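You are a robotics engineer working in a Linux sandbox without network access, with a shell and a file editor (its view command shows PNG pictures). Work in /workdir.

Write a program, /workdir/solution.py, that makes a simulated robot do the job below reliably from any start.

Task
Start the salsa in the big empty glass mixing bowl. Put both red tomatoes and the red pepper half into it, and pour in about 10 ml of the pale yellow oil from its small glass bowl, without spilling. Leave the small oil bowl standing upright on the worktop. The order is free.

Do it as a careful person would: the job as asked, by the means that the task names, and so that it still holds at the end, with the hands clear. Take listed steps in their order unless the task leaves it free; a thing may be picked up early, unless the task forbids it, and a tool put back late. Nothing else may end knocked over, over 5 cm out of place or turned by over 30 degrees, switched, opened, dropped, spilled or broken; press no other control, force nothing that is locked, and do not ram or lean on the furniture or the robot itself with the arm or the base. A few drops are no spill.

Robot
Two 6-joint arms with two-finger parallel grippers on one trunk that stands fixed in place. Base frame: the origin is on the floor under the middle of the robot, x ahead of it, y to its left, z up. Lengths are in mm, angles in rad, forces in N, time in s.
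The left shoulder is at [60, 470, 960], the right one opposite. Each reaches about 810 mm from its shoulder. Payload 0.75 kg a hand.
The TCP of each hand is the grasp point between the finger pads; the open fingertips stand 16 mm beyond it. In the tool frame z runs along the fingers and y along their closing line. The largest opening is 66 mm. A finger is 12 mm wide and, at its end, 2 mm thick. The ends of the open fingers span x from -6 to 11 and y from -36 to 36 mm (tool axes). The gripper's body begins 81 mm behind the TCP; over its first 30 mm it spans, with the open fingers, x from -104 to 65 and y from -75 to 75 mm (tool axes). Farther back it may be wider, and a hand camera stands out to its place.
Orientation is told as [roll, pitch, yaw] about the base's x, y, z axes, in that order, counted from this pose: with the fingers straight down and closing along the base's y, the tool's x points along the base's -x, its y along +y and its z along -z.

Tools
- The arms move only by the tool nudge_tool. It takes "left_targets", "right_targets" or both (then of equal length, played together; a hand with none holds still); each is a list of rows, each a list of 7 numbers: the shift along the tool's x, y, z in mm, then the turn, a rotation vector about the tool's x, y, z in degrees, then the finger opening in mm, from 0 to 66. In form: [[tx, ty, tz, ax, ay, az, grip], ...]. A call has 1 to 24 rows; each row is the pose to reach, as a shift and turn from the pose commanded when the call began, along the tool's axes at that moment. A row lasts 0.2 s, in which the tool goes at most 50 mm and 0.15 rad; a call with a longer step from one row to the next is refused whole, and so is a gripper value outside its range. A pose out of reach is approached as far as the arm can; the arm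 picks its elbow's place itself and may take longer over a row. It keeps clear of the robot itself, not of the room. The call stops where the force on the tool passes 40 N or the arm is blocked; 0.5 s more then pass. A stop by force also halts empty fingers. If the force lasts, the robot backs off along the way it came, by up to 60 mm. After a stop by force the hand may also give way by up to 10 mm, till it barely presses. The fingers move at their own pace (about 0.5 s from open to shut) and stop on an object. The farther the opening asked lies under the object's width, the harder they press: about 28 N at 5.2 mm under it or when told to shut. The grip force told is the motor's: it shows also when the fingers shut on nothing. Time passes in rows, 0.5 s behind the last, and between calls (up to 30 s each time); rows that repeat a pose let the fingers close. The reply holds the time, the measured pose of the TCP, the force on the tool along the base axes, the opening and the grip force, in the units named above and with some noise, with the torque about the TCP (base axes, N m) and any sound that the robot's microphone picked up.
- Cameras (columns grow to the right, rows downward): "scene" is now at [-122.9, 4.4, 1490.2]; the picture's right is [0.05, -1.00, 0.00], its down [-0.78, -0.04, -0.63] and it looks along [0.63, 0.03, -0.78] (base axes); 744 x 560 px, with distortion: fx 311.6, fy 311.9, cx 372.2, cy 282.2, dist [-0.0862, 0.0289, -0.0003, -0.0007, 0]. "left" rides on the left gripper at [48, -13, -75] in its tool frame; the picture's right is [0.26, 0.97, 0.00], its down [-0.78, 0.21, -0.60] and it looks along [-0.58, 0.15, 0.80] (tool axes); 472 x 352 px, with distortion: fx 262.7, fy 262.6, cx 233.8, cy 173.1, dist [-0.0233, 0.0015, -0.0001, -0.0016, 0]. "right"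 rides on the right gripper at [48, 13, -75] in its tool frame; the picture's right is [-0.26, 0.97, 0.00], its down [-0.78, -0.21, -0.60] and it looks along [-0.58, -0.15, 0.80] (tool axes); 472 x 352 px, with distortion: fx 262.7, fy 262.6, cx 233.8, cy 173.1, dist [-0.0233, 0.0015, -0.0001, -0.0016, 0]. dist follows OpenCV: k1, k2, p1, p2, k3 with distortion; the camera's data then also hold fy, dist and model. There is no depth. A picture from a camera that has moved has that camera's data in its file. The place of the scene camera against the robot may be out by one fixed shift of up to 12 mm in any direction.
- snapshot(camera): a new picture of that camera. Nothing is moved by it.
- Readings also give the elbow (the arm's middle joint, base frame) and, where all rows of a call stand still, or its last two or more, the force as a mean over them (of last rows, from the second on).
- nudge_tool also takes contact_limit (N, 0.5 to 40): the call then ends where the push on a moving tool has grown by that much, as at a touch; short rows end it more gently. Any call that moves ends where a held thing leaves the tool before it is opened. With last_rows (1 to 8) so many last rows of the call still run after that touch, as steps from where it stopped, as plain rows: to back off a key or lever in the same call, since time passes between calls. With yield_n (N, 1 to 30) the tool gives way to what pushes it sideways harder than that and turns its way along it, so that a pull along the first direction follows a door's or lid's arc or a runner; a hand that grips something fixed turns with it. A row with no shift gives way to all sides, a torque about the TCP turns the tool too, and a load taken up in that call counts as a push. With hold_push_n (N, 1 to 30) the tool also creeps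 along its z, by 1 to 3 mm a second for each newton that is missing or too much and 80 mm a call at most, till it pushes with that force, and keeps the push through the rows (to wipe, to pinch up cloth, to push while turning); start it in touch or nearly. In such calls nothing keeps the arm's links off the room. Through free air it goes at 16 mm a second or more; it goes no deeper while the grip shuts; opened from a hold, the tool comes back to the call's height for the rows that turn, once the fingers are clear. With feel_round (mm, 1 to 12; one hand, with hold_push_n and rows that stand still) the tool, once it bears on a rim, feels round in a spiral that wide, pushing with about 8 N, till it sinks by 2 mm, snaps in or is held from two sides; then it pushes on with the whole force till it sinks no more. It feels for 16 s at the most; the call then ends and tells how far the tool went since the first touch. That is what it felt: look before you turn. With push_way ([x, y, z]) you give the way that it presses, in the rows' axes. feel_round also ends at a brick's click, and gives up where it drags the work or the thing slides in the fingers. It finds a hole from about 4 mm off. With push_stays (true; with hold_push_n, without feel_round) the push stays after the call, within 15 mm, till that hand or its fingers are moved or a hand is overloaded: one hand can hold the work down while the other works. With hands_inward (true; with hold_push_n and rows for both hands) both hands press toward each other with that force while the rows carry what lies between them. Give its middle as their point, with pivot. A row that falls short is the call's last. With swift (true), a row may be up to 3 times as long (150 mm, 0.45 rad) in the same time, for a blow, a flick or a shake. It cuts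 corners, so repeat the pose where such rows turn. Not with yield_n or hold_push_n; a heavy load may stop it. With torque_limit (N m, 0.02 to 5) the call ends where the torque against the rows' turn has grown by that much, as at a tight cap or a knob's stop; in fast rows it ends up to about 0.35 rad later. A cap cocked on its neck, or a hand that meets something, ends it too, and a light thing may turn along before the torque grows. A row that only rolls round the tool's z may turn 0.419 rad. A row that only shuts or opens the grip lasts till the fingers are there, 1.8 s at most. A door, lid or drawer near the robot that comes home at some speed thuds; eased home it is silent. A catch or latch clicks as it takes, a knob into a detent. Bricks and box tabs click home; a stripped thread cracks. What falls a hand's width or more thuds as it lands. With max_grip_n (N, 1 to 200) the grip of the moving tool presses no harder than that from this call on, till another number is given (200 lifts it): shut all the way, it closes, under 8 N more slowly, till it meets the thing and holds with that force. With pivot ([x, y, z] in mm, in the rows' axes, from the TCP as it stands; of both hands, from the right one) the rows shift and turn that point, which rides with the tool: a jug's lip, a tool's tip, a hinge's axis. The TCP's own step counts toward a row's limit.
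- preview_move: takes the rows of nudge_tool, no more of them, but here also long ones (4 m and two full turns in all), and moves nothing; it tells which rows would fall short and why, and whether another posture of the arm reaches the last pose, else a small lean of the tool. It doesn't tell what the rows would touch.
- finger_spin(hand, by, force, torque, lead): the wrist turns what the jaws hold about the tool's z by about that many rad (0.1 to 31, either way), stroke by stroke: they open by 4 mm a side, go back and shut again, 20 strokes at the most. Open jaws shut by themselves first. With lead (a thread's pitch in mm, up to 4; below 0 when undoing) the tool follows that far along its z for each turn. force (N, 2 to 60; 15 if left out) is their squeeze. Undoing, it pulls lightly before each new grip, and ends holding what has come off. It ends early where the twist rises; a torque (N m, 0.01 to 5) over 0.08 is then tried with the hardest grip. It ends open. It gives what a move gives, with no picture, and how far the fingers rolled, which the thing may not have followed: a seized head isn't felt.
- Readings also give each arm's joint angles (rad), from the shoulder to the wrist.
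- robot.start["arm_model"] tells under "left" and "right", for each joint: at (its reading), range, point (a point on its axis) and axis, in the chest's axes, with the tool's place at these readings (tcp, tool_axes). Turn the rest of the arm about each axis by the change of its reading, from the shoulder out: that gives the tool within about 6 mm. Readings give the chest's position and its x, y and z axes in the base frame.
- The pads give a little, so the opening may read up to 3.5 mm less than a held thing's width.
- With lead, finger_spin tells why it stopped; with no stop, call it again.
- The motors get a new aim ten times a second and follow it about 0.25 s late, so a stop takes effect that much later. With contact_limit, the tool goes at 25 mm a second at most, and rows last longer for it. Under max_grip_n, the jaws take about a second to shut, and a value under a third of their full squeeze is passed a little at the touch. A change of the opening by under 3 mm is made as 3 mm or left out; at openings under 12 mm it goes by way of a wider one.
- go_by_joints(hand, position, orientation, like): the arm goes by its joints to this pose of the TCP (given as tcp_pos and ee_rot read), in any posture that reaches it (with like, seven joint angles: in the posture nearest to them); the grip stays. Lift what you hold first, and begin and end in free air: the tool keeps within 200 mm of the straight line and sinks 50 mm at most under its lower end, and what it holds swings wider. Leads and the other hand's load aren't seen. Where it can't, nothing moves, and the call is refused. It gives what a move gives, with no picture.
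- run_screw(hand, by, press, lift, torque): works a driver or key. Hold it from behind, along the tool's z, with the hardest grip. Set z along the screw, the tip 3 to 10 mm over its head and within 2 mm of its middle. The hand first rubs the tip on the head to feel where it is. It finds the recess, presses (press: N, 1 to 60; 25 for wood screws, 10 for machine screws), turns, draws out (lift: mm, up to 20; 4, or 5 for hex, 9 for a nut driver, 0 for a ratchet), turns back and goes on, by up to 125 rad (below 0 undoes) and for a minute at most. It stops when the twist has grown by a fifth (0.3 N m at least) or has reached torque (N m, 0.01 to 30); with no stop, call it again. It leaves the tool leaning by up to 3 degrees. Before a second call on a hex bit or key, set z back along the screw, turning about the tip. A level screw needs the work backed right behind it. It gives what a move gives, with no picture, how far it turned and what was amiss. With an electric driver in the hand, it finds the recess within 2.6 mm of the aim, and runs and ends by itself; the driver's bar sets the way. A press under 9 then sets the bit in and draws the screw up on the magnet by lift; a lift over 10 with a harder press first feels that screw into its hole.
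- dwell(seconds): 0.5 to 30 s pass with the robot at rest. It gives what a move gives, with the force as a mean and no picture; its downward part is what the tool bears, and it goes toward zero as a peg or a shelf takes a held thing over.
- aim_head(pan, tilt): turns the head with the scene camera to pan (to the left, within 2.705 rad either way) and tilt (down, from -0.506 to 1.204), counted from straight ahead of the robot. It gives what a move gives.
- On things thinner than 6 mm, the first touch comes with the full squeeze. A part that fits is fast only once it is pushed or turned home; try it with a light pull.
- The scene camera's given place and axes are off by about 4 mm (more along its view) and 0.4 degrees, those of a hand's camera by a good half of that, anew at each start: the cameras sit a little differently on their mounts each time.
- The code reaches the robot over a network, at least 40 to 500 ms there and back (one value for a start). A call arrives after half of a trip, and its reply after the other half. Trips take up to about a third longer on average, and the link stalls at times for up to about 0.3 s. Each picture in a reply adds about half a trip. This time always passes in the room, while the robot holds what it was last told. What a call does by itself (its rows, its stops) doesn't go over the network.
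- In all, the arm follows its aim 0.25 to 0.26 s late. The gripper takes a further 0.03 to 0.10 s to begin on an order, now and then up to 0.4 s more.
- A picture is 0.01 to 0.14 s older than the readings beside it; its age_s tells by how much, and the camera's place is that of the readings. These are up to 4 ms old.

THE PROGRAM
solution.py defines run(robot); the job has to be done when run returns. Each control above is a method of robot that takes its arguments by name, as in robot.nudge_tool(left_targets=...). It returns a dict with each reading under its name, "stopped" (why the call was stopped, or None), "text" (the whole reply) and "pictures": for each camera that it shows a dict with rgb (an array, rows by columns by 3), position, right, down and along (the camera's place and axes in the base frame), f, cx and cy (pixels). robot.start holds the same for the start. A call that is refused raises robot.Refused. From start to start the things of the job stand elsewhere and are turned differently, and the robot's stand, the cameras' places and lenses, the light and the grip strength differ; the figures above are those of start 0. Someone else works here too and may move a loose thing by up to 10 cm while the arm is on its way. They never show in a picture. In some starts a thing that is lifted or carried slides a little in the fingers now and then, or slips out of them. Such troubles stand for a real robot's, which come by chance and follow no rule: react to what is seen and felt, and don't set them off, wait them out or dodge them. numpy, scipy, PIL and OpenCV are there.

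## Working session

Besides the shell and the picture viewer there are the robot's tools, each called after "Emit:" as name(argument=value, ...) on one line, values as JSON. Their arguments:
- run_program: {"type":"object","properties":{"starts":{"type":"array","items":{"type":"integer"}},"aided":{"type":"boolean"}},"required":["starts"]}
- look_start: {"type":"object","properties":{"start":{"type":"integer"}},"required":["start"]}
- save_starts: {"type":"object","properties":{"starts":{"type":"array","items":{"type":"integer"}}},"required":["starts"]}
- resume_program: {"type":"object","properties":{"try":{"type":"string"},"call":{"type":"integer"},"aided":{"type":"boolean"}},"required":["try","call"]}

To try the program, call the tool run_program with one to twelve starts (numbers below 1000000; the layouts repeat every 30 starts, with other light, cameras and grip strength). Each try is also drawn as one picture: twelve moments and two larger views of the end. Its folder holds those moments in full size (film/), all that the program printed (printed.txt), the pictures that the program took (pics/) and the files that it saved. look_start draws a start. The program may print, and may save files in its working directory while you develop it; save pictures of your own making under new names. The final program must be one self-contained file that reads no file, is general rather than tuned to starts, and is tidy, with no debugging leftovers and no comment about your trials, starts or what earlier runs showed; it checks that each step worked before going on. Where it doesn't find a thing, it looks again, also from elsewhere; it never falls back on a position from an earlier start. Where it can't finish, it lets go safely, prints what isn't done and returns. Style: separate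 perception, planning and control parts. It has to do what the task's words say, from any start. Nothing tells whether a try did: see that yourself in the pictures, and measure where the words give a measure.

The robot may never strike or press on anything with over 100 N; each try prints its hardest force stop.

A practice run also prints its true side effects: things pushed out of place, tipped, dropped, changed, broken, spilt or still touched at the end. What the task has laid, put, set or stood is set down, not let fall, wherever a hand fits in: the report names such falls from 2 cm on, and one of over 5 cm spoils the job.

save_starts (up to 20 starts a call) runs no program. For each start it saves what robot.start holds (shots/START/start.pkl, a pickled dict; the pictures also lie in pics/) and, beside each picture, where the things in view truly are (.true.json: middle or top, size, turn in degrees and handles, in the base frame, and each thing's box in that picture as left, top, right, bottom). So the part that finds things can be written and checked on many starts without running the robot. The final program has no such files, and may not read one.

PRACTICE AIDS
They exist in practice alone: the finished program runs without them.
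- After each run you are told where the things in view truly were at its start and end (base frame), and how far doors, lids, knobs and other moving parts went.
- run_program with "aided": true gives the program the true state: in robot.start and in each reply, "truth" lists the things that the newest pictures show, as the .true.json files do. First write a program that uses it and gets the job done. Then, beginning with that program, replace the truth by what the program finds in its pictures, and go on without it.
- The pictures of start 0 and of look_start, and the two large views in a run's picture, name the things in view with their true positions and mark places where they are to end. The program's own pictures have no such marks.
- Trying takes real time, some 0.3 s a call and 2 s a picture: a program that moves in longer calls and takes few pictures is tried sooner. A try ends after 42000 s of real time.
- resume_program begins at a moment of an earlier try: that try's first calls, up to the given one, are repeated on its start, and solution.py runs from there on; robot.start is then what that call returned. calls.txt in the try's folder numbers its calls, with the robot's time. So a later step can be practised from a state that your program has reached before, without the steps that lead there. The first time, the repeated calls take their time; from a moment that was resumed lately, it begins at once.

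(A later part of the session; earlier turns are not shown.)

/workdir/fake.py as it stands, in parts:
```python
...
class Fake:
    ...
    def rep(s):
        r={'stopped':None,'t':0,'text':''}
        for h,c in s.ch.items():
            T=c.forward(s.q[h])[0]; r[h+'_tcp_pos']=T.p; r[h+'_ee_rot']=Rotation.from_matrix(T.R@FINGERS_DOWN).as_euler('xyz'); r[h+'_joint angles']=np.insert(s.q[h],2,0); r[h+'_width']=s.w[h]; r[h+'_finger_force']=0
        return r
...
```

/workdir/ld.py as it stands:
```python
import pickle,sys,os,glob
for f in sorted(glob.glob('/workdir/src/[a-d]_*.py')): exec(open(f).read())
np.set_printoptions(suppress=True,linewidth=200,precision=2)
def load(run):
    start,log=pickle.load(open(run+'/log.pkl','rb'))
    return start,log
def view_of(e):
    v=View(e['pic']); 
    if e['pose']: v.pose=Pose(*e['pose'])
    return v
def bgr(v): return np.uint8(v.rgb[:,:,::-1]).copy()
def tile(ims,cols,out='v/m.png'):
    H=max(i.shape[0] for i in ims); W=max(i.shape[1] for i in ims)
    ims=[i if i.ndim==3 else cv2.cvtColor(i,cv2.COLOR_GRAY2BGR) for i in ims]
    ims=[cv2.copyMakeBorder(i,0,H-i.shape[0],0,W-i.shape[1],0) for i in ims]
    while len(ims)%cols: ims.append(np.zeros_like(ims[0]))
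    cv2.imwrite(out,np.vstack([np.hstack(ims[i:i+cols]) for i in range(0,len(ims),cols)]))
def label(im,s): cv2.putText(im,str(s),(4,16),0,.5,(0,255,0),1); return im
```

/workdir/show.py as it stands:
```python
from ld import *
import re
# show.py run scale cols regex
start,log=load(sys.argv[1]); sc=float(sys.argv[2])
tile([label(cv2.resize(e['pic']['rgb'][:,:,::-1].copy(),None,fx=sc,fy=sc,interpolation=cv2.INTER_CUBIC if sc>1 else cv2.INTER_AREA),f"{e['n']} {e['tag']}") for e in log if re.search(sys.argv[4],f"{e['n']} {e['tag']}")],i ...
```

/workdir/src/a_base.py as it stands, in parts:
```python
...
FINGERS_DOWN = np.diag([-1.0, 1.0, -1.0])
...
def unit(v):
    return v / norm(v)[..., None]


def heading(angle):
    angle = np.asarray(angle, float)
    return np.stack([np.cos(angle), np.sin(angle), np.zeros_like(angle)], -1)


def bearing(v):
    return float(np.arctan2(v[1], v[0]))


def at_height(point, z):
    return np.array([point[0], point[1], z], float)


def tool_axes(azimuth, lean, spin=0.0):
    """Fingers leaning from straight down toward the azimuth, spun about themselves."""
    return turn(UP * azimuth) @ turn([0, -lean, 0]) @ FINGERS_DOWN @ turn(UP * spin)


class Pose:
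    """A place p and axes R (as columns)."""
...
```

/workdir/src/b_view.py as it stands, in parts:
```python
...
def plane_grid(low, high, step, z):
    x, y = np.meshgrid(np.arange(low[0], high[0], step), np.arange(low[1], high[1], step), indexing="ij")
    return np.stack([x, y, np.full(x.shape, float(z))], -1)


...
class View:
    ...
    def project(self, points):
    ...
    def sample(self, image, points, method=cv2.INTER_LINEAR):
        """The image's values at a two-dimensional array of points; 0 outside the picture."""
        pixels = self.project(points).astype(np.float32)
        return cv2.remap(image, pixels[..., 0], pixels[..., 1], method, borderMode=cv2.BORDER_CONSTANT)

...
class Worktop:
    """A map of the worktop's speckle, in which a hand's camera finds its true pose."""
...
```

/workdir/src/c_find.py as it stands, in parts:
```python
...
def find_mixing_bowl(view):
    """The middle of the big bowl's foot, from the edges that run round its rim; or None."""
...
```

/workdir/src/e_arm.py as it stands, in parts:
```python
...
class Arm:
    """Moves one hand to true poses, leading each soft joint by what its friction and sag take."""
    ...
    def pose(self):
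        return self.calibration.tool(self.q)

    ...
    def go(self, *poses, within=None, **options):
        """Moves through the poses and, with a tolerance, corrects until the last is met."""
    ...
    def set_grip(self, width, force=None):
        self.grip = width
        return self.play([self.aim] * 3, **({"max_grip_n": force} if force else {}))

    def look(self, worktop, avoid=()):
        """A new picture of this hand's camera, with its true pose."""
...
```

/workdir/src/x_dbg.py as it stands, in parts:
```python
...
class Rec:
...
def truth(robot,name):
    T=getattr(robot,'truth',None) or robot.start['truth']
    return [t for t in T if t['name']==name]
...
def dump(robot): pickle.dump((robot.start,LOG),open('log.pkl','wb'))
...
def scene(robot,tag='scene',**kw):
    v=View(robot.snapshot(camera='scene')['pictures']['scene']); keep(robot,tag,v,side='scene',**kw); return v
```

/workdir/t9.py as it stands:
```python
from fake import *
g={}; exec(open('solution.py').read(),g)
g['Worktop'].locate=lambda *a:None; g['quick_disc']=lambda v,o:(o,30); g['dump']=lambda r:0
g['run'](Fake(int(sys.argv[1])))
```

View /workdir/v/m.png

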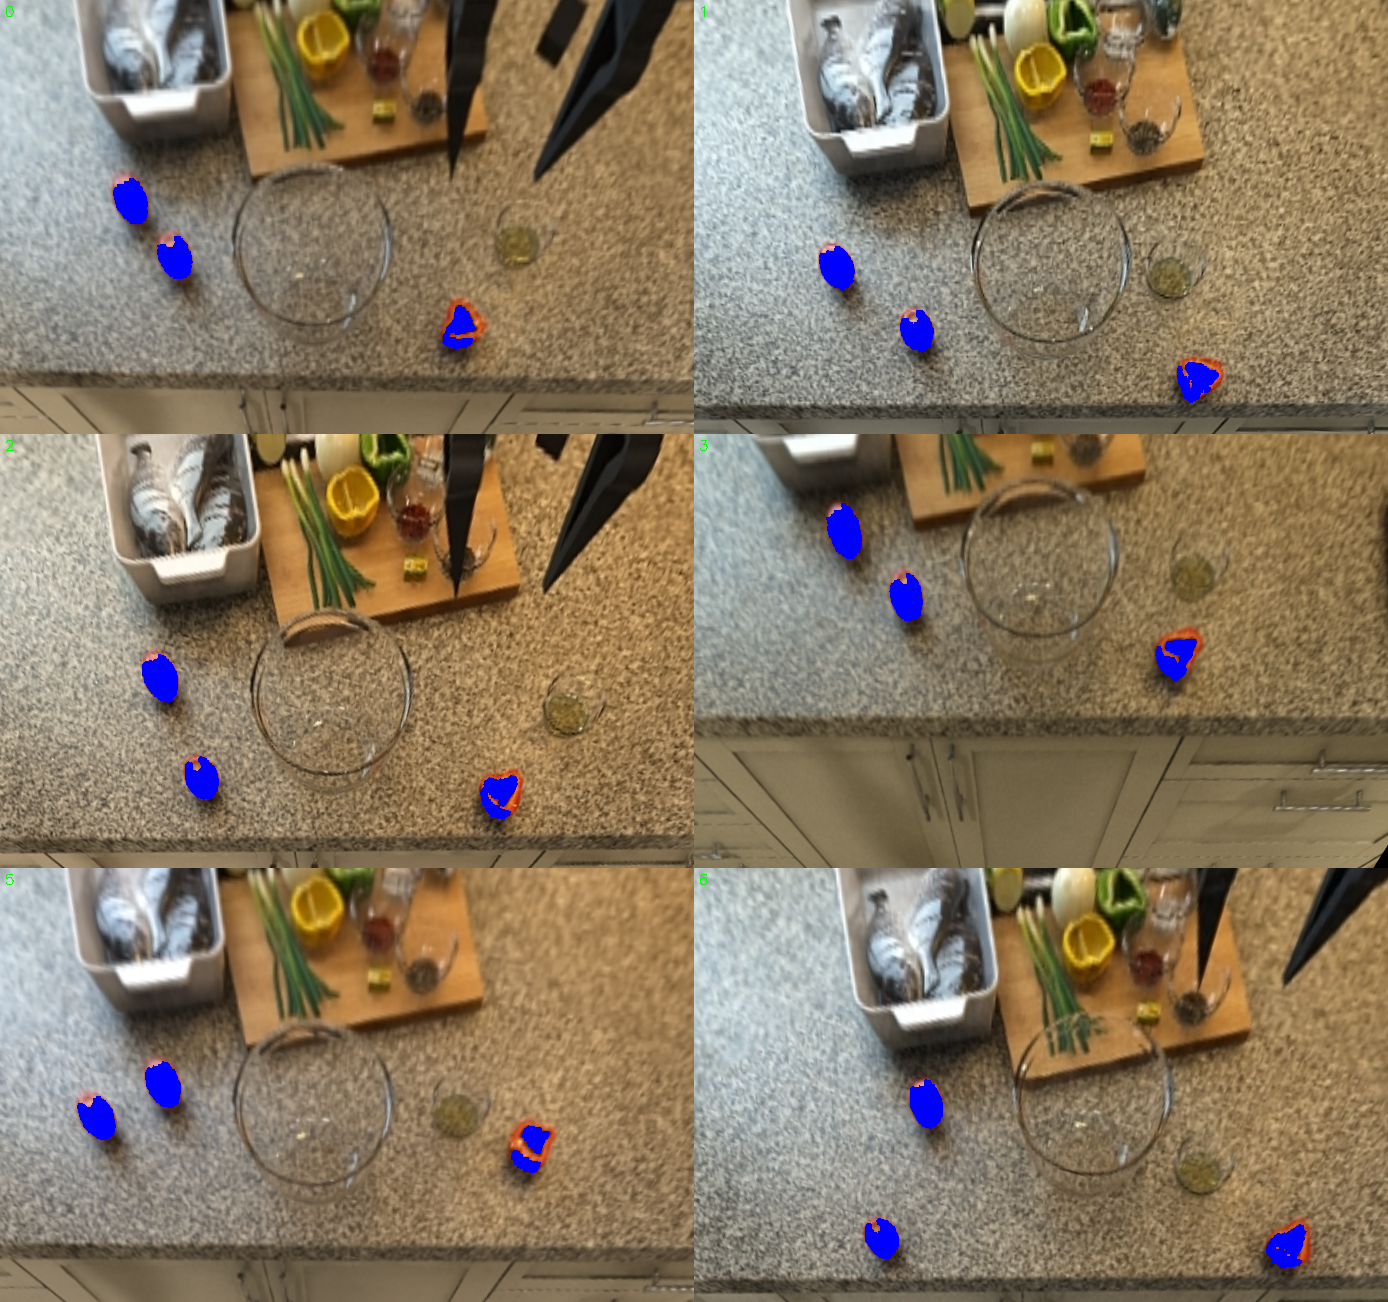

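```bash
cd /workdir; cat > ex7.py <<'E'
def run(robot):
    robot=Rec(robot)
    L,R=Arm(robot,'left'),Arm(robot,'right')
    robot.aim_head(pan=0.,tilt=0.75)
    sv=scene(robot); W=Worktop(sv)
    look(R,W); look(L,W)
    big=find_mixing_bowl(sv); off=at_height(big-truth(robot,'glass mixing bowl')[0]['centre'],0); print('off',off)
    pep=np.array(truth(robot,'red pepper half')[0]['centre'])+off
    tom=[np.array(t['centre'])+off for t in truth(robot,'tomato')]
    az=bearing(pep-R.chain.shoulder)
    for d,h,lean,spin in [(0,150,0,0),(-25,70,0,0),(-25,70,0,-1.2),(0,60,-.3,-1.2),(-10,60,0,1.2),(-50,40,.6,0)]:
        go(R,Pose(pep+heading(az)*d+[0,0,h],tool_axes(az,lean,spin))); look(R,W,'pep')
    go(R,Pose([300,-470,1158],FINGERS_DOWN))
    t=min(tom,key=lambda t:t[0]); az=bearing(t-L.chain.shoulder)
    for d,h,lean,spin in [(0,150,0,0),(-10,60,0,0)]:
        go(L,Pose(t+heading(az)*d+[0,0,h],tool_axes(az,lean,spin))); look(L,W,'tom')
    go(L,Pose(t,tool_axes(az,0,0)),within=2,step=10); look(L,W,'tomat')
    L.set_grip(0,5); print('w',L.width,robot.rep['left_finger_force']); look(L,W,'tomclosed')
    go(L,Pose(t+[0,0,160],tool_axes(az,0,0)),step=15); look(L,W,'tomlift'); print(truth(robot,'tomato'))
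    az=bearing(big-L.chain.shoulder)
    go(L,Pose(at_height(big,1070),tool_axes(az,0.2,0))); look(L,W,'over',avoid=[(big,110)]); scene(robot); print(truth(robot,'tomato'))
    go(L,Pose(at_height(big,940),tool_axes(az,0.2,0)),step=10,within=2); look(L,W,'in',avoid=[(big,110)]); print(truth(robot,'tomato'))
    L.set_grip(60); look(L,W,'open',avoid=[(big,110)]); print(truth(robot,'tomato'))
    go(L,Pose(at_height(big,1070),tool_axes(az,0.2,0)),step=15); look(L,W,'over',avoid=[(big,110)]); print(truth(robot,'tomato'))
    L.set_grip(66)
    go(L,Pose(at_height(big,1130)-heading(az)*70,tool_axes(az,0.1,0)),step=15); look(L,W,'over',avoid=[(big,110)]); print(truth(robot,'tomato'))
    go(L,Pose(at_height(big,1080)-heading(az)*190,tool_axes(az,.7,0)),Pose(at_height(big,1010)-heading(az)*170,tool_axes(az,.9,0))); look(L,W,'side',avoid=[(big,110)])
    scene(robot)
    dump(robot)
E
cat src/a_base.py src/b_view.py src/c_find.py src/e_arm.py src/x_dbg.py ex7.py > solution.py; python3 t9.py 8 2>&1 | grep -v TEXT | tail -3 | cut -c1-150
```

```text
[{'name': 'tomato', 'centre': [399.0, 215.0, 923.0], 'corners': [[423.0, 224.0, 921.0], [388.0, 237.0, 921.0], [377.0, 203.0, 922.0], [408.0, 192.0, 9
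[41] go left [ 298.6   186.12 1010.  ] calls 1 err [ 0.32 -0.07 -2.38] [0.18 0.17 0.04] w 66.0 
[42] look side left False upd [-0.09  0.02 -0.11] [-0.   -0.03 -0.03] cpu 0.01
```

Emit:
run_program(starts=[8], aided=true)

```text
start 8: the program ran to its end; ended at 83 s after 45 calls; force stops 0; side effects: none; picture: runs/015_start8/film.png
truly, at the start (base frame, mm): tomato middle [399.0, 215.0, 923.0]; glass mixing bowl middle [407.0, 55.0, 949.0], turned 90.0 degrees; tomato middle [461.0, 306.0, 921.0]; red pepper half middle [418.0, -155.0, 916.0], turned -61.0 degrees; oil bowl middle [413.0, -314.0, 919.0], turned 74.0 degrees; speckled worktop top [690.0, 0.0, 900.0], turned -90.0 degrees; teaspoon middle [410.0, 700.0, 907.0], turned -82.0 degrees; pastry brush middle [490.0, 720.0, 906.0], turned -75.0 degrees; kitchen scale middle [490.0, -720.0, 909.0], turned -86.0 degrees; kitchen scale tare button middle [408.0, -781.0, 919.0], slid to -0.0 (shut 0.0, open 2.0)
truly, at the end (base frame, mm): tomato middle [408.0, 51.0, 928.0]; glass mixing bowl middle [408.0, 53.0, 949.0], turned 89.0 degrees; tomato middle [461.0, 306.0, 921.0]; red pepper half middle [411.0, -75.0, 916.0], turned -61.0 degrees; oil bowl middle [413.0, -314.0, 919.0], turned 74.0 degrees; speckled worktop top [690.0, 0.0, 900.0], turned -90.0 degrees; kitchen scale middle [490.0, -720.0, 909.0], turned -86.0 degrees; spring onion middle [681.0, 67.0, 923.0], turned -162.0 degrees; kitchen scale tare button middle [408.0, -781.0, 919.0], slid to -0.0 (shut 0.0, open 2.0); spring onion middle [685.0, 44.0, 922.0], turned -159.0 degrees; sea bream middle [712.0, 198.0, 920.0]; spring onion middle [697.0, 30.0, 922.0], turned -152.0 degrees; stock cube middle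 [629.0, -94.0, 923.0], turned -90.0 degrees
truly, parts that move: kitchen scale tare button slides from 0 (shut) to 2 (open) mm: -0 at the start, -0 to -0 on the way, -0 at the end
cpu 0.45
[{'name': 'tomato', 'centre': [407.0, 55.0, 1064.0], 'corners': [[433.0, 54.0, 1065.0], [411.0, 80.0, 1064.0], [383.0, 60.0, 1065.0], [406.0, 30.0, 1066.0]], 'top_z': 1087.0}, {'name': 'tomato', 'centre': [461.0, 306.0, 921.0], 'corners': [[478.0, 288.0, 920.0], [477.0, 326.0, 920.0], [440.0, 320.0, 921.0], [446.0, 286.0, 920.0]], 'top_z': 944.0}]
[34] go left [408.  56. 940.] calls 1 err [-1.11  0.58 -1.33] [0.23 0.26 0.16] w 46.8 
[35] look in left False upd [ 0.09  0.63 -0.6 ] [-0.09 -0.07 -0.03] cpu 0.08
[{'name': 'tomato', 'centre': [404.0, 55.0, 936.0], 'corners': [[430.0, 54.0, 936.0], [408.0, 79.0, 934.0], [380.0, 60.0, 937.0], [403.0, 30.0, 937.0]], 'top_z': 958.0}, {'name': 'tomato', 'centre': [461.0, 306.0, 921.0], 'corners': [[478.0, 288.0, 920.0], [477.0, 326.0, 920.0], [440.0, 320.0, 921.0], [446.0, 286.0, 920.0]], 'top_z': 944.0}]
[37] look open left False upd [ 0.3   0.37 -0.39] [-0.07 -0.12  0.06] cpu 0.07
[{'name': 'tomato', 'centre': [408.0, 51.0, 928.0], 'corners': [[432.0, 44.0, 927.0], [411.0, 76.0, 930.0], [384.0, 58.0, 928.0], [401.0, 27.0, 926.0]], 'top_z': 949.0}, {'name': 'tomato', 'centre': [461.0, 306.0, 921.0], 'corners': [[478.0, 288.0, 920.0], [477.0, 326.0, 920.0], [440.0, 320.0, 921.0], [446.0, 286.0, 920.0]], 'top_z': 944.0}]
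[38] go left [ 408.   56. 1070.] calls 1 err [ 0.13 -0.47  1.06] [-0.   -0.03  0.15] w 60.1 
[39] look over left True upd [0.67 0.44 0.16] [-0.09 -0.07 -0.05] cpu 0.57
[{'name': 'tomato', 'centre': [408.0, 51.0, 928.0], 'corners': [[433.0, 55.0, 926.0], [401.0, 75.0, 926.0], [384.0, 44.0, 927.0], [412.0, 27.0, 929.0]], 'top_z': 949.0}, {'name': 'tomato', 'centre': [461.0, 306.0, 921.0], 'corners': [[478.0, 288.0, 920.0], [477.0, 326.0, 920.0], [440.0, 320.0, 921.0], [446.0, 286.0, 920.0]], 'top_z': 944.0}]
[41] go left [ 362.95  109.58 1130.  ] calls 1 err [ 1.87 -3.83 -7.22] [ 0.25  0.47 -0.18] w 65.9 
[42] look over left True upd [ 0.06  0.11 -0.84] [-0.14 -0.13 -0.07] cpu 0.57
[{'name': 'tomato', 'centre': [408.0, 51.0, 928.0], 'corners': [[433.0, 55.0, 926.0], [401.0, 75.0, 926.0], [384.0, 44.0, 927.0], [412.0, 27.0, 929.0]], 'top_z': 949.0}, {'name': 'tomato', 'centre': [461.0, 306.0, 921.0], 'corners': [[478.0, 288.0, 920.0], [477.0, 326.0, 920.0], [440.0, 320.0, 921.0], [446.0, 286.0, 920.0]], 'top_z': 944.0}]
[43] go left [ 298.6   186.12 1010.  ] calls 1 err [-1.86  1.5   3.95] [-0.57 -0.54 -0.04] w 65.9 
[44] look side left True upd [-0.11  1.29 -0.12] [-0.03 -0.06  0.03] cpu 0.23
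```

```bash
cd /workdir; head -32 runs/015_start8/printed.txt | cut -c1-150; python3 show.py runs/015_start8 0.8 4 'pep|tom|over|in$|open|side'
```

```text
[3] look  right True upd [ 7.59 -1.39 -1.8 ] [ 1.32 -1.84 -5.41] cpu 0.63
[4] look  left True upd [ 2.55 -0.25  4.6 ] [2.84 2.01 0.59] cpu 0.78
off [1. 1. 0.]
[5] go right [ 419. -154. 1066.] calls 1 err [-0.07 -0.42 -0.39] [-0.69 -0.23 -0.13] w 65.9 
[6] look pep right True upd [-9.24  4.85 -0.71] [-0.16 -0.05  0.14] cpu 0.72
[7] go right [ 400.24 -170.52  986.  ] calls 1 err [ 1.08  1.01 -5.06] [-0.88  0.3   0.14] w 65.9 
[8] look pep right True upd [ 1.24  0.56 -0.55] [-0.13  0.13 -0.02] cpu 0.29
[9] go right [ 400.24 -170.52  986.  ] calls 1 err [-0.03 -0.46 -0.95] [ 0.41 -0.02 -0.17] w 65.9 
[10] look pep right True upd [ 0.56  0.68 -0.  ] [-0.2   0.11  0.07] cpu 0.36
[11] go right [ 419. -154.  976.] calls 1 err [ 0.93 -0.21  1.89] [ 0.4  -0.34  0.05] w 65.9 
[12] look pep right True upd [-0.24  1.29 -0.15] [-0.18  0.15 -0.05] cpu 0.31
[14] go right [ 411.49 -160.61  976.  ] calls 2 err [ 0.67 -0.5  -0.78] [-0.12  0.12 -0.04] w 65.9 
[15] look pep right True upd [-0.73  1.67 -0.7 ] [-0.03  0.01 -0.03] cpu 0.35
[16] go right [ 381.47 -187.04  956.  ] calls 1 err [ 0.39 -1.11  3.68] [ 0.02 -0.43 -0.26] w 65.9 
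[17] look pep right True upd [-0.04  0.45 -0.29] [-0.06  0.03 -0.13] cpu 0.27
[18] go right [ 300. -470. 1158.] calls 1 err [-0.29  2.42  1.88] [ 0.83 -0.48  1.17] w 65.9 
[19] go left [ 400.  216. 1073.] calls 1 err [ 0.73 -0.33  0.07] [ 0.25 -0.4   0.2 ] w 65.9 
[20] look tom left True upd [-0.23  0.34 -0.79] [ 0.07 -0.12 -0.12] cpu 0.72
[21] go left [391.99 221.98 983.  ] calls 1 err [ 0.4   0.31 -4.83] [ 0.25  0.48 -0.31] w 65.9 
[22] look tom left True upd [ 1.45 -0.42 -1.47] [ 0.17 -0.03 -0.04] cpu 0.30
[25] go left [400. 216. 923.] calls 3 err [ 0.06 -0.07  1.93] [-0.19 -0.07  0.3 ] w 65.9 
[26] look tomat left True upd [ 2.97 -1.69 -1.35] [0.23 0.04 0.03] cpu 0.27
w 46.8 4.6
[28] look tomclosed left True upd [-1.31  2.06  1.61] [0.03 0.05 0.06] cpu 0.21
[29] go left [ 400.  216. 1083.] calls 1 err [ 0.55  0.17 -2.66] [ 0.54  0.48 -0.22] w 46.8 
[30] look tomlift left True upd [ 0.35  0.66 -0.14] [-0.1  -0.09 -0.1 ] cpu 0.49
[{'name': 'tomato', 'centre': [399.0, 214.0, 1077.0], 'corners': [[424.0, 218.0, 1077.0], [393.0, 239.0, 1078.0], [374.0, 211.0, 1077.0], [403.0, 190.
[31] go left [ 408.   56. 1070.] calls 1 err [ 1.77  0.83 -2.64] [ 0.67 -0.32 -0.11] w 46.8 
[32] look over left True upd [0.37 1.28 0.2 ] [-0.08 -0.12  0.04] cpu 0.45
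[{'name': 'tomato', 'centre': [407.0, 55.0, 1064.0], 'corners': [[433.0, 54.0, 1065.0], [411.0, 80.0, 1064.0], [383.0, 60.0, 1065.0], [406.0, 30.0, 10
[34] go left [408.  56. 940.] calls 1 err [-1.11  0.58 -1.33] [0.23 0.26 0.16] w 46.8 
[35] look in left False upd [ 0.09  0.63 -0.6 ] [-0.09 -0.07 -0.03] cpu 0.08
```

View /workdir/v/m.png

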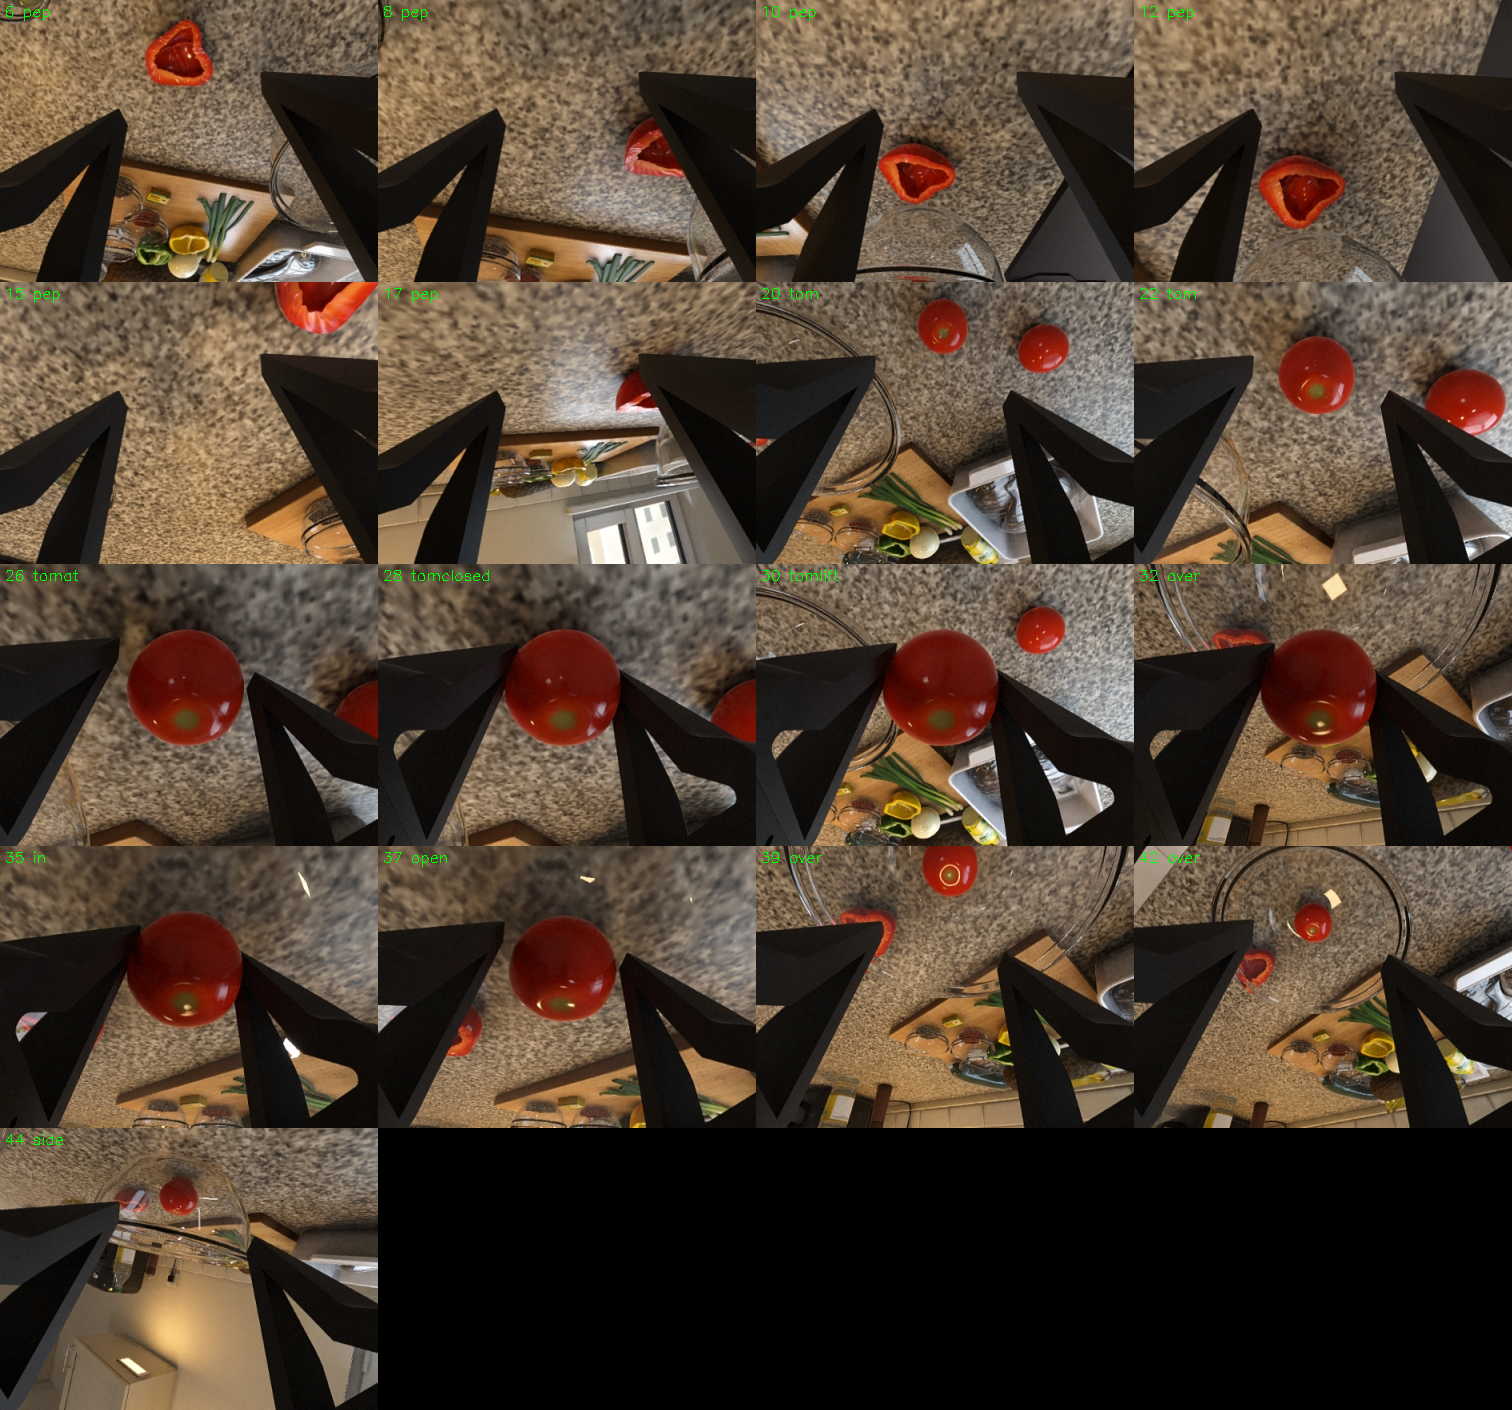

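```bash
cd /workdir; cat > t19.py <<'E'
from ld import *
start,log=load('runs/015_start8'); E={e['n']:e for e in log}
for e in log:
    print(e['n'],e['tag'],[(t['name'][:5],t['centre'],t['yaw']) for t in e['truth'] if t['name'] in('glass mixing bowl','red pepper half')])
ims=[]
for n,c in ((6,(419,-154)),(12,(412,-74))):
    v=view_of(E[n]); P=plane_grid(np.array(c)-50,np.array(c)+50,.2,929); im=np.uint8(v.sample(v.rgb,P,cv2.INTER_CUBIC).clip(0,255)[...,::-1]).copy()
    for k in range(0,500,50): im[k,::4]=255; im[::4,k]=255
    ims.append(im)
    red=np.log(v.rgb[...,0]+8)-np.log(v.rgb[...,1]+8); ims.append(np.uint8(np.clip(v.sample(red,P)*150,0,255)))
v=view_of(E[44]); c=np.array([409,54,900.]); d=unit(at_height(c-v.pose.p,0)); side=np.cross(d,UP)
im=cv2.resize(bgr(v),None,fx=2.5,fy=2.5,interpolation=cv2.INTER_CUBIC)
for r,z in ((102,98),(102,80),(92,55),(75,25),(50,2)):
    for p in v.project(c+heading(np.linspace(0,6.28,70))*r+[0,0,z]): cv2.circle(im,np.int32(p*2.5+1),1,(0,255,0),-1)
ims.append(im[:500,280:830][::-1,::-1].copy())
ims.append(cv2.resize(bgr(view_of(E[17]))[70:200,250:400],None,fx=3.5,fy=3.5,interpolation=cv2.INTER_CUBIC)[::-1,::-1].copy())
tile([ims[i] for i in (0,2,4,1,3,5)],3)
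E
python3 t19.py
```

```text
2 scene [('glass', [407.0, 55.0, 949.0], 90.0), ('red p', [418.0, -155.0, 916.0], -61.0)]
3  [('glass', [407.0, 55.0, 949.0], 90.0), ('red p', [418.0, -155.0, 916.0], -61.0)]
4  [('glass', [407.0, 55.0, 949.0], 90.0), ('red p', [418.0, -155.0, 916.0], -61.0)]
6 pep [('glass', [407.0, 55.0, 949.0], 90.0), ('red p', [418.0, -155.0, 916.0], -61.0)]
8 pep [('glass', [407.0, 55.0, 949.0], 90.0), ('red p', [411.0, -75.0, 916.0], -61.0)]
10 pep [('glass', [407.0, 55.0, 949.0], 90.0), ('red p', [411.0, -75.0, 916.0], -61.0)]
12 pep [('glass', [407.0, 55.0, 949.0], 90.0), ('red p', [411.0, -75.0, 916.0], -61.0)]
15 pep [('glass', [407.0, 55.0, 949.0], 90.0), ('red p', [411.0, -75.0, 916.0], -61.0)]
17 pep [('glass', [407.0, 55.0, 949.0], 90.0), ('red p', [411.0, -75.0, 916.0], -61.0)]
20 tom [('glass', [407.0, 55.0, 949.0], 90.0), ('red p', [411.0, -75.0, 916.0], -61.0)]
22 tom [('glass', [407.0, 55.0, 949.0], 90.0), ('red p', [411.0, -75.0, 916.0], -61.0)]
26 tomat [('glass', [408.0, 53.0, 949.0], 89.0), ('red p', [411.0, -75.0, 916.0], -61.0)]
28 tomclosed [('glass', [407.0, 53.0, 950.0], 89.0), ('red p', [411.0, -75.0, 916.0], -61.0)]
30 tomlift [('glass', [408.0, 53.0, 949.0], 89.0), ('red p', [411.0, -75.0, 916.0], -61.0)]
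32 over [('glass', [408.0, 53.0, 949.0], 89.0), ('red p', [411.0, -75.0, 916.0], -61.0)]
33 scene [('glass', [408.0, 53.0, 949.0], 89.0), ('red p', [411.0, -75.0, 916.0], -61.0)]
35 in [('glass', [408.0, 53.0, 949.0], 89.0), ('red p', [411.0, -75.0, 916.0], -61.0)]
37 open [('glass', [408.0, 53.0, 949.0], 89.0), ('red p', [411.0, -75.0, 916.0], -61.0)]
39 over [('glass', [408.0, 53.0, 949.0], 89.0), ('red p', [411.0, -75.0, 916.0], -61.0)]
42 over [('glass', [408.0, 53.0, 949.0], 89.0), ('red p', [411.0, -75.0, 916.0], -61.0)]
44 side [('glass', [408.0, 53.0, 949.0], 89.0), ('red p', [411.0, -75.0, 916.0], -61.0)]
45 scene [('glass', [408.0, 53.0, 949.0], 89.0), ('red p', [411.0, -75.0, 916.0], -61.0)]
```

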